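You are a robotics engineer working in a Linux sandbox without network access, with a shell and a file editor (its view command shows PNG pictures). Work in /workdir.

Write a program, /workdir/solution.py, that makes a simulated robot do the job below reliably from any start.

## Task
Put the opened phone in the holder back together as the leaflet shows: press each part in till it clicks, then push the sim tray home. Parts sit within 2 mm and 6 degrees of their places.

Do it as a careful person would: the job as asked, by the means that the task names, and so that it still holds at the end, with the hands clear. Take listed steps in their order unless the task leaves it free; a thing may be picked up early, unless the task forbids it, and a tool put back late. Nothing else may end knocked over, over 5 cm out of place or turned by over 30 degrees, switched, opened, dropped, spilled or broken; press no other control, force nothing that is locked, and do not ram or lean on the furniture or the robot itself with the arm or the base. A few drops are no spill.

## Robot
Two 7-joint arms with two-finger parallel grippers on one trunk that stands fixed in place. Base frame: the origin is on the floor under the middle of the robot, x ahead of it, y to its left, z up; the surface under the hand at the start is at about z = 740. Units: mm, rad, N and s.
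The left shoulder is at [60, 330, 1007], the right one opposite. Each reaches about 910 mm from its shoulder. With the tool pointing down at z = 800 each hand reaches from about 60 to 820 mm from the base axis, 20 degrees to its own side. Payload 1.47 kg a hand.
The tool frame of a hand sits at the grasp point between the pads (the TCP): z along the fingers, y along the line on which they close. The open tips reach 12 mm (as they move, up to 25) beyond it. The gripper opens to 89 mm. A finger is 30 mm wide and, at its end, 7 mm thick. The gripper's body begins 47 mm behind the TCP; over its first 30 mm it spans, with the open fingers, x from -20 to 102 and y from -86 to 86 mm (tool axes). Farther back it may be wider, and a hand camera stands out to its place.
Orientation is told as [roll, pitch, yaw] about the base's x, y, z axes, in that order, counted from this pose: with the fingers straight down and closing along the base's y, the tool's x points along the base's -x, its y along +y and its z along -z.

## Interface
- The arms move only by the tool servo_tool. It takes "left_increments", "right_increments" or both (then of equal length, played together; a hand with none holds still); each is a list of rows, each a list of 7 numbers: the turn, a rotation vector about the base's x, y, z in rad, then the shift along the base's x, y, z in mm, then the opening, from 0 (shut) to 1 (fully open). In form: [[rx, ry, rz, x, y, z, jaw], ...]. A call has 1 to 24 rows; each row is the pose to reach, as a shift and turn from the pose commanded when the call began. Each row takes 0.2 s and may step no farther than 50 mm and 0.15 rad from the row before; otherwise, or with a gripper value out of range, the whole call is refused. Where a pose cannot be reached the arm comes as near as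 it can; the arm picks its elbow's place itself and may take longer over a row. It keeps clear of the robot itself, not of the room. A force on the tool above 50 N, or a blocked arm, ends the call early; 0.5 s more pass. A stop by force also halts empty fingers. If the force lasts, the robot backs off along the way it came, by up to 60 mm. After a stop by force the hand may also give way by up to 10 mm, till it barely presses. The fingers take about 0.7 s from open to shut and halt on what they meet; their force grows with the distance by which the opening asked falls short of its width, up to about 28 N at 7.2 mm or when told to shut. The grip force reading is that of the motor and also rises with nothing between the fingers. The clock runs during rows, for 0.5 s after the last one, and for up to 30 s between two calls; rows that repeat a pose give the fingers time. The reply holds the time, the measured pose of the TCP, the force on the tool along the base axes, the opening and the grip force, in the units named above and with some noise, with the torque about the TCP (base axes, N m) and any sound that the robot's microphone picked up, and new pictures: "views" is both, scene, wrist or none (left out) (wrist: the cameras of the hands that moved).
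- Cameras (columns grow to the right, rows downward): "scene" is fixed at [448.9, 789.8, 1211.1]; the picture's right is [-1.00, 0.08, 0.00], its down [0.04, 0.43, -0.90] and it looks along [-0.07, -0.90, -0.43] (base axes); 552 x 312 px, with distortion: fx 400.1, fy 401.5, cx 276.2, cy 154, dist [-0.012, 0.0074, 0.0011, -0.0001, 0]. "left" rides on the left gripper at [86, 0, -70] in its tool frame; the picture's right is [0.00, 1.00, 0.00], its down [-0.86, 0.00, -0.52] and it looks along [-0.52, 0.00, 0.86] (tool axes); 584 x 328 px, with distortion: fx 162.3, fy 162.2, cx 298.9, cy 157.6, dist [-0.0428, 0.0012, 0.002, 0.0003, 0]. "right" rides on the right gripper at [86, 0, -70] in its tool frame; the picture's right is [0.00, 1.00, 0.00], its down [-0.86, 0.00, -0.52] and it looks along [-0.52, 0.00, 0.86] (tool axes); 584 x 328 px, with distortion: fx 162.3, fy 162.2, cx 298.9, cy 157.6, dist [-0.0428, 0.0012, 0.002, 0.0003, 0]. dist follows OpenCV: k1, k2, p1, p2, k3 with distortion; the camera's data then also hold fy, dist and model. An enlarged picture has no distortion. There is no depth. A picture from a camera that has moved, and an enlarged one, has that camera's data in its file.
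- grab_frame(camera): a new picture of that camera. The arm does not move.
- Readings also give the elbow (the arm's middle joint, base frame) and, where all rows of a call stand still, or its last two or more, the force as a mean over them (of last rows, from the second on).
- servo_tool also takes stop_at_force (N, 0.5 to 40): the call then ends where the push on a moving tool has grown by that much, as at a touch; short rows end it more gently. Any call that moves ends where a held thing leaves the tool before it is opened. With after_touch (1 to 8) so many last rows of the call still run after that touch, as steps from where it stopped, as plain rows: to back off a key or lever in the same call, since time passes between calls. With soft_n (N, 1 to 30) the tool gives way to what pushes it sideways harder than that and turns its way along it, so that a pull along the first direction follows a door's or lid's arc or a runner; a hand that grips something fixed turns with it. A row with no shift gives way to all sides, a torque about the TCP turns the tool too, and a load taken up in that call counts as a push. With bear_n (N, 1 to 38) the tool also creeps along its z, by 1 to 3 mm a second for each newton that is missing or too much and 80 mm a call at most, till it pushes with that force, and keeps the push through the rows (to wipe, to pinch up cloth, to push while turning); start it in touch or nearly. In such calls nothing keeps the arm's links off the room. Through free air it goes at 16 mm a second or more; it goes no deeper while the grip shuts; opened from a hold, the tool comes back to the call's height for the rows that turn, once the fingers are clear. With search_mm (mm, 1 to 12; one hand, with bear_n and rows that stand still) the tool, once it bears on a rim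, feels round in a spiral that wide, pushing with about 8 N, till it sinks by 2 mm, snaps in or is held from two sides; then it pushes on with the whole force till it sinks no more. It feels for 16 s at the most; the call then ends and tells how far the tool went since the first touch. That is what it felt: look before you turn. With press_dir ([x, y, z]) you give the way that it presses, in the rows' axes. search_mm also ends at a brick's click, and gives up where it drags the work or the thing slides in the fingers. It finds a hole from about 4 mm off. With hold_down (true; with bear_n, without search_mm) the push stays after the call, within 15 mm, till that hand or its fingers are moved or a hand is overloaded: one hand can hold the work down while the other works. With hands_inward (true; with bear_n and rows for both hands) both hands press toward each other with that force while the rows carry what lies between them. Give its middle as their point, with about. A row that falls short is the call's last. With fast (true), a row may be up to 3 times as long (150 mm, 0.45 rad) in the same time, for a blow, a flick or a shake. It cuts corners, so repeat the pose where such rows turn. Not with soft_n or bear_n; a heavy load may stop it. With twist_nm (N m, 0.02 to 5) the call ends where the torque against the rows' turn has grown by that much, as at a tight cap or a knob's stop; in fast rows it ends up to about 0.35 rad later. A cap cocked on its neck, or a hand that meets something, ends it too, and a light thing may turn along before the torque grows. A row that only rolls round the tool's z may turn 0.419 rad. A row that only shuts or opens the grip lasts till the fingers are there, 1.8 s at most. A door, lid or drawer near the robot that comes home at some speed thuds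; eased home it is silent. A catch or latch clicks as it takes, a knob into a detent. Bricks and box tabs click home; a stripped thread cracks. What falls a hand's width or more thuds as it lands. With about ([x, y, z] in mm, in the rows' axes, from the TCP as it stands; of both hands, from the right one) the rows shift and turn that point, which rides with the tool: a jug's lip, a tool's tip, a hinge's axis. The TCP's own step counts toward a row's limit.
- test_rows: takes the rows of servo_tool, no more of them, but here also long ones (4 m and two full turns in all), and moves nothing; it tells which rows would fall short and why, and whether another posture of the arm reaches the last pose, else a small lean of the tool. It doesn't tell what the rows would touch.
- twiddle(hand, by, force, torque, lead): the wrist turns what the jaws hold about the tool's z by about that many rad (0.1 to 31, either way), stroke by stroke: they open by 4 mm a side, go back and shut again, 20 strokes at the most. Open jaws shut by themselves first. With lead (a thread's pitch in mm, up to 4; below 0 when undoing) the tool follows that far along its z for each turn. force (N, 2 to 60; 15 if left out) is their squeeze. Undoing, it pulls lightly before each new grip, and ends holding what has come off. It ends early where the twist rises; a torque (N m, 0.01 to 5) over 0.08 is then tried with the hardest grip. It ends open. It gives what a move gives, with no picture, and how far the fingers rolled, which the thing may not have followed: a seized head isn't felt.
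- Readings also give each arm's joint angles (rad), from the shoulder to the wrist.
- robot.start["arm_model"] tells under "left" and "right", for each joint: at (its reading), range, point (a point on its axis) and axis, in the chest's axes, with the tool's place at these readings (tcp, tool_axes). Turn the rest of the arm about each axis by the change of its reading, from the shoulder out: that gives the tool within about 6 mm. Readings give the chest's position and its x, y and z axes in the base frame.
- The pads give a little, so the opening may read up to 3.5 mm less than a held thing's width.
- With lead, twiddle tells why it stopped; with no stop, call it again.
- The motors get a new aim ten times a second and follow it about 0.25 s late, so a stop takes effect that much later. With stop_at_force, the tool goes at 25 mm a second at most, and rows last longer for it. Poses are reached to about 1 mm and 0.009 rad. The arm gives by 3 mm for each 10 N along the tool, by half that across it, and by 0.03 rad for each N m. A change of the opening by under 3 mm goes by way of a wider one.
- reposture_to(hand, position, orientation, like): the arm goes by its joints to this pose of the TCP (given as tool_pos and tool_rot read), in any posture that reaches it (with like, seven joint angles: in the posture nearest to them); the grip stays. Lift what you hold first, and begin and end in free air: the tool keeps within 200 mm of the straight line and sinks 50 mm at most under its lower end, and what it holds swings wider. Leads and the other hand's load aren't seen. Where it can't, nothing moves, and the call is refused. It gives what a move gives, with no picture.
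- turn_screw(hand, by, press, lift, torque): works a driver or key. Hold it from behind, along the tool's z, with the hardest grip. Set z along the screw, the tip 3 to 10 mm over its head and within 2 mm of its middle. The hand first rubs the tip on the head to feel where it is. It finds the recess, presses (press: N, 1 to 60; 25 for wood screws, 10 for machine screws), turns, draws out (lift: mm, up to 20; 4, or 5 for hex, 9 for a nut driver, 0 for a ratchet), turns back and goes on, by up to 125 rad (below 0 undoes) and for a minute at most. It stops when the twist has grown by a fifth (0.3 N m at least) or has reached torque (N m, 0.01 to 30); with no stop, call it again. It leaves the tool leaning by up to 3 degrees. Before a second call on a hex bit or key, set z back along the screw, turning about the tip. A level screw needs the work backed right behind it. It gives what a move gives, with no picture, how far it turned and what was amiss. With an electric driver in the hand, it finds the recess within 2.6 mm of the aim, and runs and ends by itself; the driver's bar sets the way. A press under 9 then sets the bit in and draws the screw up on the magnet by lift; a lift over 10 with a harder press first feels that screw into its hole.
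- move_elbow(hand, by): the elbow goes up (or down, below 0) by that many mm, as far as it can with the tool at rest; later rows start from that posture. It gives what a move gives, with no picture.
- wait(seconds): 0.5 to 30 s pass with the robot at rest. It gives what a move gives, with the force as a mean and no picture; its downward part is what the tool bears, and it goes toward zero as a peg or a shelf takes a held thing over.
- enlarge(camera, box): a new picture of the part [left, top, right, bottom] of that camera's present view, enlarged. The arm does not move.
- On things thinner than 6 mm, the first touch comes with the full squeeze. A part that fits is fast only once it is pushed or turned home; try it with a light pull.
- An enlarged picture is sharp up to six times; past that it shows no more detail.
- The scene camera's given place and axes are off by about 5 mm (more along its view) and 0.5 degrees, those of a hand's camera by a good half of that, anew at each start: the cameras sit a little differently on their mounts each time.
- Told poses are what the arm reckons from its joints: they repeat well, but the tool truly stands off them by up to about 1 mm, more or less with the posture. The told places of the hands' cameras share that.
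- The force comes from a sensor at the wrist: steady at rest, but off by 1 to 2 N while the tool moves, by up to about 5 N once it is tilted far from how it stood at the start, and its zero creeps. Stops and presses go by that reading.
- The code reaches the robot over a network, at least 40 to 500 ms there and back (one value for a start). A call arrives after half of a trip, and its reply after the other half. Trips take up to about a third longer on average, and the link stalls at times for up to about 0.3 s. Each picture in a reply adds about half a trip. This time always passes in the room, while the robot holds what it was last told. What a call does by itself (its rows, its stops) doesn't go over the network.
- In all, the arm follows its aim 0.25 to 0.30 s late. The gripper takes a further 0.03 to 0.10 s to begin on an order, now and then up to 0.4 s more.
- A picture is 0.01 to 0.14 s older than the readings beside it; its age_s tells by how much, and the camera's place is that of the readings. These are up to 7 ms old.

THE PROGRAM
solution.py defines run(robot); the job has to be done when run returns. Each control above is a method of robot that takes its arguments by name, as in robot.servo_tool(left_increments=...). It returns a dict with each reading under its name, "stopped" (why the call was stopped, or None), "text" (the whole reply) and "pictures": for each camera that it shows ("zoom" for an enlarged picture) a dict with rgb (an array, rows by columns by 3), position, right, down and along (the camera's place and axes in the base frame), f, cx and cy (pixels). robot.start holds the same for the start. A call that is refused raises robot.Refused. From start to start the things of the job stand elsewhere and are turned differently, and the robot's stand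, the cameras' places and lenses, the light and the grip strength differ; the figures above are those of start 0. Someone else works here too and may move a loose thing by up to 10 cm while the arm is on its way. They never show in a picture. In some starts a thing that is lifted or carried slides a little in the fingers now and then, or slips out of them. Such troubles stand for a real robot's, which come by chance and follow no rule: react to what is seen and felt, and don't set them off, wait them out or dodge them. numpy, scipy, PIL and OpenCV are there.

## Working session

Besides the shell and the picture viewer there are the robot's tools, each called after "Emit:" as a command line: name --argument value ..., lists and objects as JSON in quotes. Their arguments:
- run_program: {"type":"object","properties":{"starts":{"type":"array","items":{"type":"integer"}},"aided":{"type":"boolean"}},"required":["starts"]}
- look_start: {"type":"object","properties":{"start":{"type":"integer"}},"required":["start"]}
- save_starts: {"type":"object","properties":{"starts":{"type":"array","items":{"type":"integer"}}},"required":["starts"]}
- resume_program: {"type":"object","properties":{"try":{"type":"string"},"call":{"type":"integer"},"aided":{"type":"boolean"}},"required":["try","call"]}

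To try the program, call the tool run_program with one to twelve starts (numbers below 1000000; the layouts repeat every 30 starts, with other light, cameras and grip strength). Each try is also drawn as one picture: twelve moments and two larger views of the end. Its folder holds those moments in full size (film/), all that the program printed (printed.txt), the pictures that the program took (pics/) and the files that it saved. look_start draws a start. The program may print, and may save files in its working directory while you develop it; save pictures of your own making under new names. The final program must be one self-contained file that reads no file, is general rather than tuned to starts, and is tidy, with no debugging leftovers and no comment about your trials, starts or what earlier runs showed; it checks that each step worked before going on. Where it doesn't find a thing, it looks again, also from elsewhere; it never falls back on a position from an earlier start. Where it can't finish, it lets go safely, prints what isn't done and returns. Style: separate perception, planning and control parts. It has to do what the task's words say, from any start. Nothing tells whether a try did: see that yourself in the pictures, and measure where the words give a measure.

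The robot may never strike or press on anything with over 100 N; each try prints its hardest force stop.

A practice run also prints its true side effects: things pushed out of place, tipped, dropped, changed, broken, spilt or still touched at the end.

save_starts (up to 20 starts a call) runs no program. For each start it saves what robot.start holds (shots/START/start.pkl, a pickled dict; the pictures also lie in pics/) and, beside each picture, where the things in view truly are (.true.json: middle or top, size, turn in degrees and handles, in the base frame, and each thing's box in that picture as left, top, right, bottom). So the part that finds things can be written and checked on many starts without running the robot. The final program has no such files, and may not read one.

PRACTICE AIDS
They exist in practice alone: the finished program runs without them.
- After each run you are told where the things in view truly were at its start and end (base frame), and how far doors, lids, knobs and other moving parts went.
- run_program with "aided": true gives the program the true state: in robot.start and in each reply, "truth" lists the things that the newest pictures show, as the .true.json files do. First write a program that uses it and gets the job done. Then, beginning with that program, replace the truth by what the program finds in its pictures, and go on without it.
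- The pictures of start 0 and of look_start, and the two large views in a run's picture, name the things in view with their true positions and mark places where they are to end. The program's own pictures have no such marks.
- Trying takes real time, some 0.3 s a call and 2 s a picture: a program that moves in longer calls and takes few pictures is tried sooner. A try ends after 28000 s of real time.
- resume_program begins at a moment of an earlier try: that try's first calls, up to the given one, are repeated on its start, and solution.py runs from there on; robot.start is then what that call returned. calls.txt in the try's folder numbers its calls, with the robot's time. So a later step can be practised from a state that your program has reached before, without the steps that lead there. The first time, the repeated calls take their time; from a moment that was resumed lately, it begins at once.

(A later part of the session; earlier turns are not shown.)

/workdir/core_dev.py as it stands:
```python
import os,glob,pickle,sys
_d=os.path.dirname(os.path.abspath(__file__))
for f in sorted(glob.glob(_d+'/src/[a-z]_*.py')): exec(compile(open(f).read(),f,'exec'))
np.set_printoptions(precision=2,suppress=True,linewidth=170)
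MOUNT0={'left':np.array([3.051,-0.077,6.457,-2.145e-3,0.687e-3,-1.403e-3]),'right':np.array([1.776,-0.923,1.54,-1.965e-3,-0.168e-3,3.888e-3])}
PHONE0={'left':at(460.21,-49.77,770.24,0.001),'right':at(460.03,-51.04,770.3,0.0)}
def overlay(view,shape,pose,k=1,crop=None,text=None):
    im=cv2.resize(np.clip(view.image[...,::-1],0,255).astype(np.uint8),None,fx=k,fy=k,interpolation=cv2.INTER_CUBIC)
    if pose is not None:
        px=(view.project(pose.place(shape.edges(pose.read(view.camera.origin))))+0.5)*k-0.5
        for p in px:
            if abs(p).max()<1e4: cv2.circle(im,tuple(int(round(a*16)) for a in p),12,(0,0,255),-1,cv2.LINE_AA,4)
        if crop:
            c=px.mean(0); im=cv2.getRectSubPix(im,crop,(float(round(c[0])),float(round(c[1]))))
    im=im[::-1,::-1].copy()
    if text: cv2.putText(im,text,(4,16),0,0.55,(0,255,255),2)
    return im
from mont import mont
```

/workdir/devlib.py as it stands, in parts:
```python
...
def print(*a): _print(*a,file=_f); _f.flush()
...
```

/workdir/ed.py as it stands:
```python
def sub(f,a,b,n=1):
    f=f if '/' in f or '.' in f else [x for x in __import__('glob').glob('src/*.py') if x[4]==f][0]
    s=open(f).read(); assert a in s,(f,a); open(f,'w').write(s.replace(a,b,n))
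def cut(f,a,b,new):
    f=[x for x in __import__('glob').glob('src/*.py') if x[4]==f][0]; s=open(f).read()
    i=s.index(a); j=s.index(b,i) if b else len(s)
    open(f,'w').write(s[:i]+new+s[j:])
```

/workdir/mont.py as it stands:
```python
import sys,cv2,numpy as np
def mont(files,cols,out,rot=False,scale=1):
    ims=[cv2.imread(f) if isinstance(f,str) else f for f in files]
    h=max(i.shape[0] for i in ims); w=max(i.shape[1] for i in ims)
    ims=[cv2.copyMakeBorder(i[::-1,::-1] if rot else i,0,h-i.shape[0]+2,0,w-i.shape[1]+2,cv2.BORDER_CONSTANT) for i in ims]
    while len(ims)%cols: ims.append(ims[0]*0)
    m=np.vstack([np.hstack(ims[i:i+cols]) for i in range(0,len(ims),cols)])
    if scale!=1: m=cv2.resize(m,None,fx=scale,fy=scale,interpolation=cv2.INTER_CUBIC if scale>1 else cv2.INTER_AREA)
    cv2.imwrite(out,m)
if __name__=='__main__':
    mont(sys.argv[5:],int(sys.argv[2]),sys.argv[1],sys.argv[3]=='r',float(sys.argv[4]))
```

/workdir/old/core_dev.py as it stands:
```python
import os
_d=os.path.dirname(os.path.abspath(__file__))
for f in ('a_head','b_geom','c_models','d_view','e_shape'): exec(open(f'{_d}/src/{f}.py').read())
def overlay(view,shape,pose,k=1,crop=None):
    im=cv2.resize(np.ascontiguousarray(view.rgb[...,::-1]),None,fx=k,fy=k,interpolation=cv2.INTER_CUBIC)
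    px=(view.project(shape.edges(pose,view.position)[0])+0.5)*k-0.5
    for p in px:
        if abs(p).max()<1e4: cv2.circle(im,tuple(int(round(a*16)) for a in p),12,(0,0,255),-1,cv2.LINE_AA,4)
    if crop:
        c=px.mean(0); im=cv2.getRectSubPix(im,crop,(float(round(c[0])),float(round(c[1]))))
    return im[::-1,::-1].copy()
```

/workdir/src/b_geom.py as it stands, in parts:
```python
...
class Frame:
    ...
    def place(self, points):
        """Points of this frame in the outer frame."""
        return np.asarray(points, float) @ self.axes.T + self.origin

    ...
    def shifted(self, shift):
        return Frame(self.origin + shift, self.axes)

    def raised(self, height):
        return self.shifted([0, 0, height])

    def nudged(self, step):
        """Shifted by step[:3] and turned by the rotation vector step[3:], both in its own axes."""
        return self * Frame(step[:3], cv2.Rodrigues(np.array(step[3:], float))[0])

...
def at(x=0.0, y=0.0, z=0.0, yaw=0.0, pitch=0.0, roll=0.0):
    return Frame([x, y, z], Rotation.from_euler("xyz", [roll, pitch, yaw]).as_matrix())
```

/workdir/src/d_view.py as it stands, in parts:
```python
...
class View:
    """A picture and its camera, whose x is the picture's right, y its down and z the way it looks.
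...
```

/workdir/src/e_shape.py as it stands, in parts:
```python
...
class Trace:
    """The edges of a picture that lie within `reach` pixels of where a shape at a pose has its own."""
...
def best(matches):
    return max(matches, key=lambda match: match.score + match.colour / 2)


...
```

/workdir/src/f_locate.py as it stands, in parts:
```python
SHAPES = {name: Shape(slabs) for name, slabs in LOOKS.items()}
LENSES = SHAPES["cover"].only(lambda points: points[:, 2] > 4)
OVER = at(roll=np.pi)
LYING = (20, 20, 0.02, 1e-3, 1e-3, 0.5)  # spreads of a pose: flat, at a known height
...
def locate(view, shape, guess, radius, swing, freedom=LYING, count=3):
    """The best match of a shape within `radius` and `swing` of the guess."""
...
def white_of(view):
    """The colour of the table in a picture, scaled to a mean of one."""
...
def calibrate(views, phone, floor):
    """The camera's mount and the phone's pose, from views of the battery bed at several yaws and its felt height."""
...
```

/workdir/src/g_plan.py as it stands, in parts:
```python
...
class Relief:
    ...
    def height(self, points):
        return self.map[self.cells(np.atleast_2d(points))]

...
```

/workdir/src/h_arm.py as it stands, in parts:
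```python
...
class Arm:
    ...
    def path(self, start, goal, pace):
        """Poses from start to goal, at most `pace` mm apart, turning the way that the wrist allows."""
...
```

Emit:
run_program --starts '[1020]' --aided true

```text
start 1020: the program ran to its end; ended at 276 s after 151 calls; force stops 0; side effects: none; picture: runs/063_start1020/film.png
truly, at the start (base frame, mm): loaded sim tray middle [342.0, -291.0, 755.0], turned -69.0 degrees; green main board middle [481.0, 265.0, 755.0], turned -80.0 degrees; large silver camera middle [493.0, 196.0, 757.0], turned -80.0 degrees; blue charging board middle [363.0, 243.0, 756.0], turned -80.0 degrees; grey loudspeaker middle [375.0, 175.0, 756.0], turned -80.0 degrees; silver phone battery middle [480.0, -243.0, 756.0], turned -69.0 degrees; orange ribbon link middle [425.0, 234.0, 754.0], turned 10.0 degrees; black board shield middle [398.0, -274.0, 755.0], turned -69.0 degrees; teal back cover middle [468.0, -376.0, 759.0], turned -69.0 degrees; opened teal phone middle [460.0, -50.0, 772.0], turned -90.0 degrees; blue small parts mat middle [432.0, 200.0, 747.0], turned -80.0 degrees; blue large parts mat middle [450.0, -327.0, 750.0], turned -69.0 degrees; phone leaflet middle [788.0, 52.0, 873.0], turned -99.0 degrees
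truly, at the end (base frame, mm): loaded sim tray middle [342.0, -291.0, 755.0], turned -69.0 degrees; green main board middle [481.0, 265.0, 755.0], turned -80.0 degrees; large silver camera middle [493.0, 196.0, 757.0], turned -80.0 degrees; small gold camera middle [503.0, 142.0, 756.0], turned -80.0 degrees; black earpiece middle [444.0, 131.0, 756.0], turned -80.0 degrees; round vibration motor middle [385.0, 120.0, 756.0], turned -80.0 degrees; blue charging board middle [363.0, 243.0, 756.0], turned -80.0 degrees; grey loudspeaker middle [375.0, 175.0, 756.0], turned -80.0 degrees; silver phone battery middle [448.0, -46.0, 774.0], turned -90.0 degrees; orange ribbon link middle [425.0, 234.0, 754.0], turned 10.0 degrees; black board shield middle [398.0, -274.0, 755.0], turned -69.0 degrees; teal back cover middle [468.0, -376.0, 759.0], turned -69.0 degrees; opened teal phone middle [460.0, -50.0, 772.0], turned -90.0 degrees; blue large parts mat middle [450.0, -327.0, 750.0], turned -69.0 degrees; blue small parts mat middle [432.0, 200.0, 747.0], turned -80.0 degrees; phone leaflet middle [788.0, 52.0, 873.0], turned -99.0 degrees
FAILED ['TIME UP']
real 150 s
```

```bash
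cd /workdir && cut -c1-170 runs/063_start1020/notes.txt | sed 's/  */ /g' | head -70; grep -n "def calibrate" -A45 src/*.py | cut -d- -f3- | cut -c1-140
```

```text
survey phone [460. -51.7 770.2 -0.1] s0.53 c0.95
survey phone [462.3 -51.2 770.2 -0.5] s0.57 c0.92
phone [458.26 -50. 769.79 -0.03] [ 1.34 -1.53 2.21 1.96 -1.81 -0.27] 0.82
===== battery 48/28s
survey right mat [ 450. -322.8 739.6 -159.3] s0.58 c0.82
inspect battery [ 0.5 -4.8 1.7 -0. -0. 0. ] s0.81 c0.97 #0
felt 14.53 seen 15.83
overview battery #1
before grip battery [-1.5 -0.2 0. -0. -0. 0.3] s0.39 c0.97 #2
RETRY it is no longer where it was
inspect battery [-1.7 1.4 1.4 -0. -0. 0. ] s0.81 c0.97 #3
felt 14.31 seen 15.94
overview battery #4
before grip battery [-1.2 -0.3 0. -0. -0. 0.3] s0.39 c0.96 #5
RETRY it is no longer where it was
hunt battery #6
mat [-5.4 2.6 0. -0. -0. 0.1] s0.49 c0.84
suspect battery [ 478.1 -241.8 758.7 20.6] s0.87 c0.97 0.01 #7
confirm battery [-0.8 0.1 0.7 -0. -0. 0.1] s0.89 c0.97 #8
confirm battery [ 4.4 0.3 -1.7 0. 0. 0.2] s0.86 c0.99 #9
* both battery [ 482.4 -243. 753.8 20.9] s0.56 c0.97 14.22 0.03
* found [ 24.25 -193. 16.37] tilt 0 err [ 2. -0. -0.] true tilt 0 70s
* pinch 81 38.00 [ 481.74 -241.27 774.78 -69.11] to [445.76 -49.99 769.79 -0.03]
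before grip battery [ 1. -3.3 0. -0. -0. -0. ] s0.63 c0.99 #10
* pinch short by -0.39 slack 1.70
grip 77.90 16.8 38
approach battery [ 2.1 0.1 9.5 0. 0. -0.1] s1.00 c1.00 [-0.2 0.22 0.61] #11
in hand battery [ 3.3 0.4 0.4 1.5 -0.4 0.5] s0.51 c1.00 #12
down False [ 0.1 0.29 -0. ] 2.81
in phone battery [-6.7 6.4 -0.3 -0.8 2.2 -1.1] s0.91 c0.98 #13
RETRY the fingers felt nothing there
in phone battery [-6.7 6.4 -0.2 -0.6 2.2 -0.9] s0.81 c0.98 #14
RETRY the fingers felt nothing there
hunt battery #15
mat [-8.2 2.8 0. -0. -0. 0.1] s0.49 c0.94
blot 1.36 [446.71 -29.67 758.1 ]
suspect battery [442.2 -43.7 778.7 -0.9] s0.97 c0.98 1.01 #16
confirm battery [-0.4 0.1 0.5 0.2 0.2 0.3] s0.94 c0.99 #17
confirm battery [ 2.9 5.1 1.3 0.4 -1. 0.3] s0.90 c0.99 #18
* both battery [444.5 -42.4 775.5 -0.5] s0.48 c0.99 26.42 0.55
suspect battery [442.4 -43.6 782.4 179.5] s0.85 c0.94 0.01 #19
confirm battery [0.7 0.1 0.5 0. 0. 0. ] s0.84 c0.94 #20
confirm battery [-3. -5.3 1.6 -0.6 0.2 0.2] s0.95 c0.94 #21
* both battery [443.7 -42.8 779.2 179.5] s0.52 c0.95 30.11 0.04
* found [-16.71 7.09 27.96] tilt 180 err [-1. 2. 2.] true tilt 0 119s
* dragged 4.00 [11.04 -4.71 0. ] 0.00 [0.2 0.3 0.3] False
hunt battery #22
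mat [-8.3 2.7 0. -0. -0. 0.1] s0.50 c0.95
blot 1.37 [448.74 -31.1 758.1 ]
suspect battery [440.1 -43.3 782.9 -0.2] s0.85 c0.99 1.88 #23
confirm battery [ 0.6 -0.3 -0.8 0. -0.1 -0.1] s0.86 c0.97 #24
confirm battery [ 6.7 4.6 -3.2 -0.7 0.7 0.1] s0.98 c0.99 #25
* both battery [446.6 -43.1 774.6 0.8] s0.49 c0.97 25.50 3.18
suspect battery [ 444.9 -44.5 780.8 -179.9] s0.85 c0.94 2.30 #26
confirm battery [ 0.2 -0.1 0.4 -0.3 -0.1 0.1] s0.85 c0.94 #27
confirm battery [-3.1 -4.7 1.7 -0.9 -0.7 -0.1] s0.91 c0.94 #28
* both battery [ 446.9 -43.6 778.7 -179.6] s0.55 c0.94 29.63 2.89
* found [-13.51 6.35 27.49] tilt 177 err [-1. 2. 3.] true tilt 3 139s
* dragged 4.00 [10.89 -5.05 0. ] 0.00 [-1.5 1.2 3.1] False
hunt battery #29
mat [-8.3 2.9 0. -0. -0. -0.1] s0.47 c0.95
blot 1.37 [448.73 -31.24 758.1 ]
src/f_locate.py:162:def calibrate(views, phone, floor):
    """The camera's mount and the phone's pose, from views of the battery bed at several yaws and its felt height."""
    bed, count = SHAPES["battery bed"], len(views)
    traces = [Trace(view, bed, locate(view, bed, phone, 16, 0.06, (9, 9, 9, .02, .02, .1)).pose, 3)
              for view in views]

    def errors(x):
        mount, pose, slips = x[:6], at(x[6], x[7], floor, x[8]), x[9:].reshape(count, 3)
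        seen = [t.errors(pose, t.view.told.nudged(mount).shifted(slip)) for t, slip in zip(traces, slips)]
        return np.concatenate([*seen, slips.ravel() / 0.15, mount[:3] / 8, mount[3:] / 0.005])

    x = np.concatenate([np.zeros(6), phone.origin[:2], [phone.yaw], np.zeros(3 * count)])
    x = least_squares(errors, x, x_scale="jac", loss="soft_l1").x
    result = least_squares(errors, x, x_scale="jac", loss="cauchy")
    x = result.x
    return x[:6], at(x[6], x[7], floor, x[8]), np.mean(abs(result.fun) < 1)
```

```bash
cd /workdir && grep -h "^phone" runs/05[5-9]*/notes.txt runs/061*/notes.txt | awk '{print $NF}' | sort | uniq -c | tr '\n' ' '; echo; grep -c "^phone" runs/05[2-9]*/notes.txt runs/061*/notes.txt | grep -v ":2$" | tr '\n' ' '; ls runs/063_start1020/pics/*.png | head -12; P=runs/063_start1020/pics; python mont.py pics/a.png 2 n 1 $(ls $P/*_zoom.png | head -4)
```

```text
      1 0.96       1 0.97       1 0.98       1 0.99     136 1.00 
runs/053_start480/notes.txt:0 runs/054_start480/notes.txt:0 runs/054_start510/notes.txt:0 runs/063_start1020/pics/000_left.png
runs/063_start1020/pics/000_right.png
runs/063_start1020/pics/000_scene.png
runs/063_start1020/pics/010_right.png
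runs/063_start1020/pics/012_right.png
runs/063_start1020/pics/015_zoom.png
runs/063_start1020/pics/018_zoom.png
runs/063_start1020/pics/020_zoom.png
runs/063_start1020/pics/023_zoom.png
runs/063_start1020/pics/036_right.png
runs/063_start1020/pics/040_zoom.png
runs/063_start1020/pics/050_zoom.png
```

View /workdir/pics/a.png

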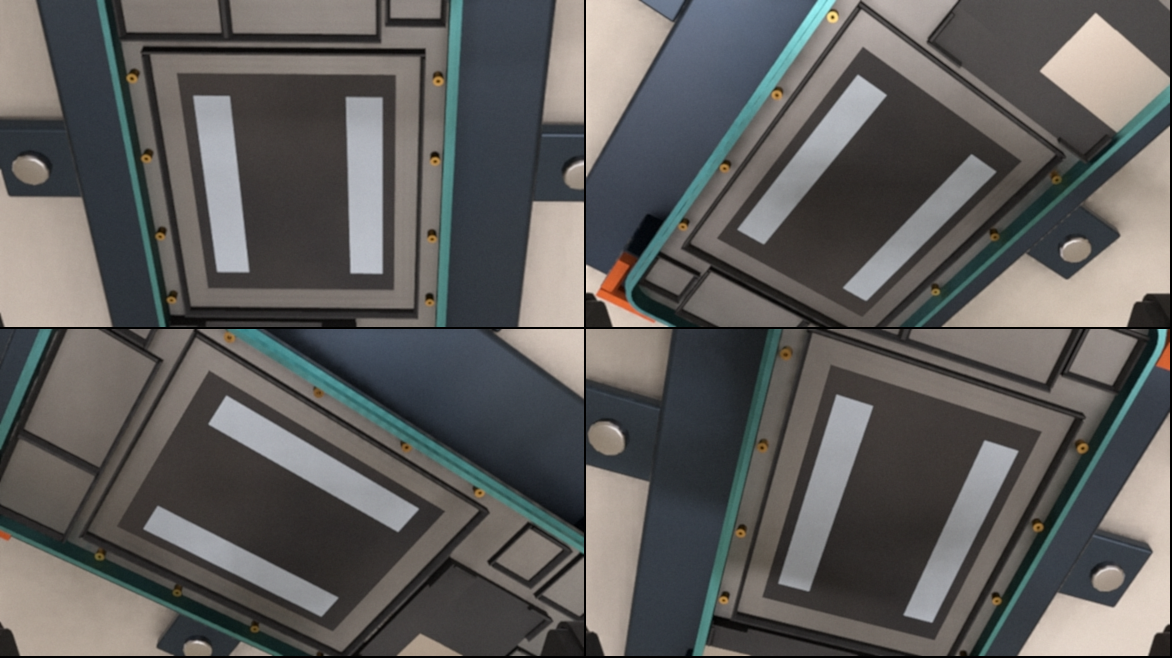

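```bash
cd /workdir && grep -n "def " core_dev.py devlib.py | head -40; sed -n 1,48p src/d_view.py; cat runs/063_start1020/pics/015_zoom.json
```

```text
core_dev.py:7:def overlay(view,shape,pose,k=1,crop=None,text=None):
devlib.py:4:def note(*w):
devlib.py:23:def print(*a): _print(*a,file=_f); _f.flush()
devlib.py:24:def summary(): _print('FAILED',[r for r in RES if 'True' not in r])
devlib.py:26:def truth_of(h,part):
devlib.py:33:def _guarded(s,*a,**k):


# ---------------------------------------------------------------------------------------------------------------------
# Perception: pictures, shapes and how to match them
# ---------------------------------------------------------------------------------------------------------------------

class View:
    """A picture and its camera, whose x is the picture's right, y its down and z the way it looks.

    `mount` is the step from the told camera to the true one, `white` the colour that a grey thing has in the picture.
    """

    def __init__(self, picture, mount=np.zeros(6), white=np.ones(3)):
        left, _, right = np.linalg.svd(np.stack([picture[k] for k in ("right", "down", "along")], 1))
        self.told = Frame(picture["position"], left @ right)
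        self.camera = self.told.nudged(mount)
        self.focal = np.array([picture["f"], picture.get("fy", picture["f"])], float)
        self.centre = np.array([picture["cx"], picture["cy"]], float)
        self.dist = picture.get("dist")
        self.image = (picture["rgb"] / white).astype(np.float32)
        self.smooth = cv2.GaussianBlur(self.image, (0, 0), 0.8)
        self.size = np.array(self.image.shape[1::-1])

    def project(self, points, camera=None):
        local = (camera or self.camera).read(points)
        depth = np.maximum(local[..., 2], 1e-3)
        x, y = local[..., 0] / depth, local[..., 1] / depth
        if self.dist is not None:
            k1, k2, p1, p2, k3 = self.dist
            r2 = np.minimum(x * x + y * y, 6.0)
            radial = 1 + r2 * (k1 + r2 * (k2 + r2 * k3))
            x, y = (x * radial + 2 * p1 * x * y + p2 * (r2 + 2 * x * x),
                    y * radial + 2 * p2 * x * y + p1 * (r2 + 2 * y * y))
        return np.stack([x, y], -1) * self.focal + self.centre

    def inside(self, pixels, margin=0):
        return np.all((pixels >= margin) & (pixels <= self.size - 1 - margin), axis=-1)

    def sample(self, pixels, image=None):
        """The colours at a two-dimensional array of pixels."""
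        pixels = np.clip(pixels, -10, self.size + 10).astype(np.float32)
        return cv2.remap(self.smooth if image is None else image, pixels[..., 0], pixels[..., 1], cv2.INTER_CUBIC,
                         borderMode=cv2.BORDER_REPLICATE)

    def scale(self, point):
        """Pixels per mm at that point."""
        return self.focal[0] / max(self.camera.read(point)[2], 1.0)

{"position": [306.3, -26.1, 940.6], "right": [-0.0057, 1.0, -0.0043], "down": [0.8537, 0.0071, 0.5207], "along": [0.5207, -0.0008, -0.8538], "f": 869.4, "cx": 392.4, "cy": 51.4, "age_s": 0.038}
```

```bash
cd /workdir && cat > cal1.py <<'E'
from core_dev import *
import json,sys
from PIL import Image
def load(p):
    j=json.load(open(p[:-4]+'.json')); j={k:(np.array(v,float) if isinstance(v,list) else v) for k,v in j.items()}; j['rgb']=np.array(Image.open(p).convert('RGB')); return j
def views_of(run,k=0):
    P=f'runs/{run}/pics'; fs=sorted(glob.glob(P+'/*_zoom.png'))[4*k:4*k+4]
    white=white_of(View(load(P+('/000_right.png','/000_left.png')[k])))
    return [View(load(f),white=white) for f in fs]
if __name__=='__main__':
    views=views_of('063_start1020'); bed=SHAPES['battery bed']
    rough=at(462.3,-51.2,770.2,np.radians(-.5))
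    for v in views:
        m=locate(v,bed,rough,16,0.06,(9,9,9,.02,.02,.1)); print(np.round(m.pose.origin,1),np.round(np.degrees([m.pose.yaw,m.pose.tilt]),1),round(m.score,2))
    mount,ph,acc=calibrate(views,rough,769.79); print(np.round(mount*[1,1,1,1e3,1e3,1e3],2),ph.origin,acc)
    views=views_of('062_start1020'); 
    for v in views:
        m=locate(v,bed,rough,16,0.06,(9,9,9,.02,.02,.1)); print(np.round(m.pose.origin,1),np.round(np.degrees([m.pose.yaw,m.pose.tilt]),1),round(m.score,2))
    mount,ph,acc=calibrate(views,rough,769.79); print(np.round(mount*[1,1,1,1e3,1e3,1e3],2),ph.origin,acc)
E
python cal1.py; grep -h "^phone" runs/05[5-9]*/notes.txt runs/061*/notes.txt | sed 's/.*\] \[//; s/\]//' | python -c "
import sys,numpy as np
a=np.array([l.split() for l in sys.stdin],float); print(a.std(0).round(2), abs(a).max(0).round(2))"
```

```text
[455.7 -49.6 780.8] [-0.   0.2] 1.0
[455.5 -46.5 772. ] [0.5 2.1] 0.49
[457.7 -52.4 769.9] [-0.2  2.2] 0.47
[458.7 -50.7 771.9] [0.4 2.1] 0.48
[ 1.35 -1.52  2.22  2.02 -1.86 -0.29] [458.26 -50.   769.79] 0.8262243285939969
[455.8 -49.3 780.8] [0.  0.3] 1.0
[455.4 -50.  771.6] [0.6 2. ] 0.48
[457.4 -52.4 769.6] [-0.2  2.2] 0.47
[458.4 -50.7 772.1] [0.3 2.1] 0.49
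[ 1.26 -1.21  1.87  3.08 -2.59 -0.58] [458.   -50.14 769.79] 0.8236220472440945
[1.58 1.76 3.22 3.24 3.36 2.81 0.  ] [ 3.6   5.58 10.04 10.51  9.45  7.49  1.  ]
```

```bash
cd /workdir && python - <<'E'
from ed import *
sub('f','''def calibrate(views, phone, floor):
    """The camera's mount and the phone's pose, from views of the battery bed at several yaws and its felt height."""
    bed, count = SHAPES["battery bed"], len(views)
    traces = [Trace(view, bed, locate(view, bed, phone, 16, 0.06, (9, 9, 9, .02, .02, .1)).pose, 3)
              for view in views]
''','''def locate_bed(view, phone):
    """The pose that the battery bed seems to have to a camera which may sit well off its told place."""
    guesses = (phone.raised(up) for up in (0, 8, -8))
    return best(locate(view, BED, guess, 18, 0.06, (9, 9, 9, 0.02, 0.02, 0.1)) for guess in guesses).pose


def calibrate(views, phone, floor):
    """The camera's mount and the phone's pose, from views of the battery bed at several yaws and its felt height."""
    traces, count = [Trace(view, BED, locate_bed(view, phone), 3) for view in views], len(views)
''')
sub('f','''LENSES = SHAPES''','''BED = SHAPES["battery bed"]
LENSES = SHAPES''')
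E
cat > cal2.py <<'E'
from cal1 import *
import time
from multiprocessing import Pool
runs=[os.path.basename(d) for d in sorted(glob.glob('runs/062_*')+glob.glob('runs/060_*'))]
def one(a):
    run,k,seed=a
    rng=np.random.default_rng(seed)
    views=views_of(run,k)
    c=views[1].told.origin
    m0=locate(views[0],BED,at(*(views[0].told.origin[:2]+[150,0]),770.2),70,0.06,(20,20,9,.02,.02,.1)).pose
    rough=at(round((m0.origin[0]-10)/50)*50+10,round(m0.origin[1]/50)*50,770.2)
    t=time.time(); mount,ph,acc=calibrate(views,rough,770); t=time.time()-t
    want=rng.normal(size=6)*[2.5,2.5,0,.005,.005,.004]; want[2]=rng.choice([-13,13,-10,10])
    for v in views:
        v.told=v.told.nudged(mount).nudged(-want); v.camera=v.told
    m2,ph2,acc2=calibrate(views,rough.shifted([*rng.normal(size=2)*3,0]),770)
    return f"{run[-4:]}{k} acc {acc:.2f} z {mount[2]:.1f} t{t:.1f} | want {want[2]} acc {acc2:.2f} dm {np.abs(m2-want)[:3].max():.1f} dp {np.abs(ph2.origin-ph.origin).max():.1f}"
if __name__=='__main__':
    with Pool(8) as p: print('\n'.join(p.map(one,[(r,k,i*2+k) for i,r in enumerate(runs) for k in (0,1)])))
E
nproc; cat core_dev.py | head -8; python cal1.py; time python cal2.py
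```

```text
2
import os,glob,pickle,sys
_d=os.path.dirname(os.path.abspath(__file__))
for f in sorted(glob.glob(_d+'/src/[a-z]_*.py')): exec(compile(open(f).read(),f,'exec'))
np.set_printoptions(precision=2,suppress=True,linewidth=170)
MOUNT0={'left':np.array([3.051,-0.077,6.457,-2.145e-3,0.687e-3,-1.403e-3]),'right':np.array([1.776,-0.923,1.54,-1.965e-3,-0.168e-3,3.888e-3])}
PHONE0={'left':at(460.21,-49.77,770.24,0.001),'right':at(460.03,-51.04,770.3,0.0)}
def overlay(view,shape,pose,k=1,crop=None,text=None):
    im=cv2.resize(np.clip(view.image[...,::-1],0,255).astype(np.uint8),None,fx=k,fy=k,interpolation=cv2.INTER_CUBIC)
[455.7 -49.6 780.8] [-0.   0.2] 1.0
[455.5 -46.5 772. ] [0.5 2.1] 0.49
[457.7 -52.4 769.9] [-0.2  2.2] 0.47
[458.7 -50.7 771.9] [0.4 2.1] 0.48
[ 1.17 -0.97 11.73  3.   -0.93 -0.  ] [460.51 -48.62 769.79] 0.9976689976689976
[455.8 -49.3 780.8] [0.  0.3] 1.0
[455.4 -50.  771.6] [0.6 2. ] 0.48
[457.4 -52.4 769.6] [-0.2  2.2] 0.47
[458.4 -50.7 772.1] [0.3 2.1] 0.49
[ 1.19 -0.69 11.55  3.84 -2.63  2.52] [460.42 -48.78 769.79] 0.9953379953379954
10000 acc 1.00 z -0.6 t5.2 | want -10.0 acc 1.00 dm 0.1 dp 0.1
10001 acc 1.00 z 3.2 t4.5 | want 13.0 acc 1.00 dm 0.1 dp 0.0
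10010 acc 1.00 z -0.9 t6.7 | want 10.0 acc 1.00 dm 0.1 dp 0.0
10011 acc 1.00 z -0.4 t6.8 | want -10.0 acc 1.00 dm 0.0 dp 0.0
10020 acc 1.00 z 3.7 t3.1 | want -10.0 acc 1.00 dm 0.0 dp 0.0
10021 acc 1.00 z -2.5 t9.6 | want -10.0 acc 1.00 dm 0.0 dp 0.0
10030 acc 1.00 z 1.9 t5.2 | want -10.0 acc 1.00 dm 0.2 dp 0.1
10031 acc 1.00 z 3.6 t10.5 | want 10.0 acc 1.00 dm 0.1 dp 0.0
10040 acc 1.00 z 3.2 t4.4 | want -10.0 acc 1.00 dm 0.1 dp 0.0
10041 acc 1.00 z 5.3 t6.6 | want 10.0 acc 1.00 dm 0.1 dp 0.0
10050 acc 1.00 z -1.9 t6.0 | want 13.0 acc 1.00 dm 0.1 dp 0.0
10051 acc 1.00 z 10.0 t7.8 | want -10.0 acc 1.00 dm 0.0 dp 0.0
10060 acc 1.00 z -0.5 t7.3 | want 10.0 acc 1.00 dm 0.2 dp 0.0
10061 acc 1.00 z 0.2 t6.3 | want -10.0 acc 1.00 dm 0.0 dp 0.0
10070 acc 1.00 z 1.1 t6.4 | want -13.0 acc 1.00 dm 0.2 dp 0.0
10071 acc 1.00 z 4.1 t5.0 | want -10.0 acc 1.00 dm 0.0 dp 0.0
10080 acc 1.00 z -9.1 t5.2 | want 13.0 acc 1.00 dm 0.2 dp 0.0
10081 acc 1.00 z -1.4 t4.1 | want -10.0 acc 1.00 dm 0.1 dp 0.0
10090 acc 1.00 z 0.9 t8.1 | want -10.0 acc 0.99 dm 0.1 dp 0.0
10091 acc 1.00 z -6.0 t5.3 | want 10.0 acc 0.99 dm 0.1 dp 0.0
10100 acc 1.00 z 3.1 t4.5 | want -13.0 acc 1.00 dm 0.0 dp 0.0
10101 acc 1.00 z -2.4 t3.7 | want -13.0 acc 1.00 dm 0.1 dp 0.0
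10110 acc 1.00 z 1.8 t6.2 | want 13.0 acc 1.00 dm 0.2 dp 0.0
10111 acc 1.00 z -2.9 t6.7 | want 13.0 acc 0.99 dm 0.2 dp 0.0
10120 acc 1.00 z -2.9 t7.5 | want -10.0 acc 1.00 dm 0.1 dp 0.0
10121 acc 1.00 z -3.6 t4.6 | want 13.0 acc 1.00 dm 0.1 dp 0.0
10130 acc 1.00 z 5.1 t4.2 | want 10.0 acc 1.00 dm 0.2 dp 0.1
10131 acc 1.00 z -2.1 t4.4 | want -10.0 acc 0.99 dm 0.0 dp 0.0
10140 acc 1.00 z 3.3 t9.4 | want 13.0 acc 1.00 dm 0.0 dp 0.0
10141 acc 1.00 z 1.5 t5.3 | want 13.0 acc 1.00 dm 0.1 dp 0.0
10150 acc 1.00 z 3.0 t4.3 | want -13.0 acc 1.00 dm 0.2 dp 0.1
10151 acc 1.00 z 4.8 t9.0 | want -13.0 acc 1.00 dm 0.1 dp 0.0
10160 acc 1.00 z -1.2 t4.7 | want 10.0 acc 1.00 dm 0.1 dp 0.0
10161 acc 1.00 z 3.6 t8.0 | want 10.0 acc 1.00 dm 0.1 dp 0.0
10170 acc 0.99 z -5.1 t8.5 | want -13.0 acc 0.99 dm 0.0 dp 0.0
10171 acc 1.00 z -0.7 t7.8 | want 13.0 acc 1.00 dm 0.2 dp 0.0
10180 acc 1.00 z 0.4 t4.7 | want 10.0 acc 1.00 dm 0.3 dp 0.0
10181 acc 1.00 z -1.9 t3.9 | want 10.0 acc 1.00 dm 0.1 dp 0.0
10190 acc 1.00 z -8.7 t6.1 | want 10.0 acc 1.00 dm 0.1 dp 0.0
10191 acc 1.00 z 9.0 t7.1 | want 10.0 acc 1.00 dm 0.1 dp 0.0
10200 acc 1.00 z 11.4 t7.8 | want -10.0 acc 1.00 dm 0.2 dp 0.0
10201 acc 1.00 z 1.6 t8.5 | want 10.0 acc 1.00 dm 0.1 dp 0.0
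10210 acc 1.00 z -1.8 t6.4 | want -10.0 acc 1.00 dm 0.1 dp 0.0
10211 acc 1.00 z -2.3 t3.0 | want 10.0 acc 1.00 dm 0.2 dp 0.0
10220 acc 1.00 z 4.9 t7.0 | want -13.0 acc 1.00 dm 0.0 dp 0.0
10221 acc 1.00 z 5.8 t3.1 | want -10.0 acc 1.00 dm 0.0 dp 0.0
10230 acc 1.00 z -1.7 t13.6 | want 10.0 acc 1.00 dm 0.1 dp 0.1
10231 acc 1.00 z 0.8 t0.9 | want 10.0 acc 0.99 dm 0.2 dp 0.0
real	1m24.325s
user	2m46.471s
sys	0m0.482s
```

```bash
cd /workdir && cat > cal3.py <<'E'
from cal1 import *
from multiprocessing import Pool
runs=[os.path.basename(d) for d in sorted(glob.glob('runs/062_*'))]
def one(a):
    run,k=a; side=('right','left')[k]
    P=f'runs/{run}/pics'; z=sorted(glob.glob(P+'/*_zoom.png'))[4*k]
    f=[f for f in sorted(glob.glob(P+f'/*_{side}.png')) if f<z][-1]
    views=views_of(run,k)
    m0=locate(views[0],BED,at(*(views[0].told.origin[:2]+[150,0]),770.2),70,0.06,(20,20,9,.02,.02,.1)).pose
    rough=at(round((m0.origin[0]-10)/50)*50+10,round(m0.origin[1]/50)*50,770.2)
    mount,ph,acc=calibrate(views,rough,770)
    s=f"{run[-4:]}{k}"
    for dz in (0,13,-13):
        v=View(load(f),white=white_of(View(load(P+f'/000_{side}.png')))); v.told=v.camera=v.told.nudged(mount).nudged(np.array([0,0,-dz,0,0,0.]))
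        s+=f" | {dz}:"
        for fr in (LYING,(20,20,4,1e-3,1e-3,.5)):
            m=locate(v,SHAPES['phone'],at(560,0,770.2),260,np.pi,fr,5); d=m.pose.origin-ph.origin
            s+=f" s{m.score:.2f} xy{np.hypot(*d[:2]):.0f} z{d[2]:.0f}"
    return s
if __name__=='__main__':
    with Pool(2) as p: print('\n'.join(p.map(one,[(r,k) for r in runs[:8] for k in (0,1)])))
E
time python cal3.py
```

```text
10120 | 0: s0.60 xy2 z0 s0.62 xy2 z-1 | 13: s0.57 xy7 z0 s0.61 xy5 z5 | -13: s0.56 xy8 z0 s0.59 xy2 z-6
10121 | 0: s0.81 xy2 z0 s0.79 xy2 z-1 | 13: s0.64 xy2 z0 s0.75 xy9 z11 | -13: s0.80 xy7 z0 s0.83 xy4 z-8
10130 | 0: s0.58 xy2 z0 s0.59 xy2 z-2 | 13: s0.53 xy7 z0 s0.58 xy5 z5 | -13: s0.49 xy11 z0 s0.50 xy10 z-1
10131 | 0: s0.82 xy2 z0 s0.81 xy1 z-0 | 13: s0.70 xy1 z0 s0.77 xy5 z8 | -13: s0.81 xy6 z0 s0.85 xy3 z-8
10140 | 0: s0.83 xy2 z0 s0.81 xy1 z-1 | 13: s0.67 xy1 z0 s0.79 xy5 z8 | -13: s0.73 xy6 z0 s0.83 xy4 z-9
10141 | 0: s0.80 xy2 z0 s0.79 xy2 z-0 | 13: s0.66 xy2 z0 s0.75 xy5 z8 | -13: s0.79 xy6 z0 s0.83 xy3 z-7
10150 | 0: s0.80 xy1 z0 s0.80 xy1 z1 | 13: s0.54 xy4 z0 s0.79 xy7 z11 | -13: s0.69 xy2 z0 s0.81 xy5 z-9
10151 | 0: s0.81 xy2 z0 s0.80 xy1 z-1 | 13: s0.72 xy2 z0 s0.80 xy6 z9 | -13: s0.78 xy6 z0 s0.81 xy4 z-9
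10160 | 0: s0.70 xy2 z0 s0.69 xy2 z-2 | 13: s0.66 xy5 z0 s0.67 xy5 z5 | -13: s0.67 xy7 z0 s0.67 xy5 z-2
10161 | 0: s0.83 xy2 z0 s0.83 xy10 z7 | 13: s0.68 xy1 z0 s0.79 xy9 z11 | -13: s0.79 xy7 z0 s0.85 xy4 z-3
10170 | 0: s0.73 xy1 z0 s0.73 xy2 z-1 | 13: s0.64 xy7 z0 s0.68 xy1 z6 | -13: s0.66 xy9 z0 s0.73 xy2 z-7
10171 | 0: s0.84 xy2 z0 s0.85 xy9 z7 | 13: s0.71 xy1 z0 s0.81 xy5 z8 | -13: s0.80 xy7 z0 s0.81 xy3 z-8
10180 | 0: s0.83 xy1 z0 s0.82 xy1 z0 | 13: s0.65 xy7 z0 s0.84 xy7 z10 | -13: s0.70 xy5 z0 s0.80 xy5 z-9
10181 | 0: s0.83 xy2 z0 s0.82 xy2 z-0 | 13: s0.66 xy2 z0 s0.80 xy7 z9 | -13: s0.79 xy6 z0 s0.81 xy2 z-6
10190 | 0: s0.70 xy2 z0 s0.70 xy1 z-1 | 13: s0.61 xy4 z0 s0.68 xy5 z7 | -13: s0.69 xy8 z0 s0.69 xy2 z-7
10191 | 0: s0.80 xy1 z0 s0.82 xy10 z7 | 13: s0.65 xy1 z0 s0.78 xy5 z9 | -13: s0.79 xy5 z0 s0.83 xy2 z-7
real	0m30.999s
user	1m0.527s
sys	0m0.607s
```

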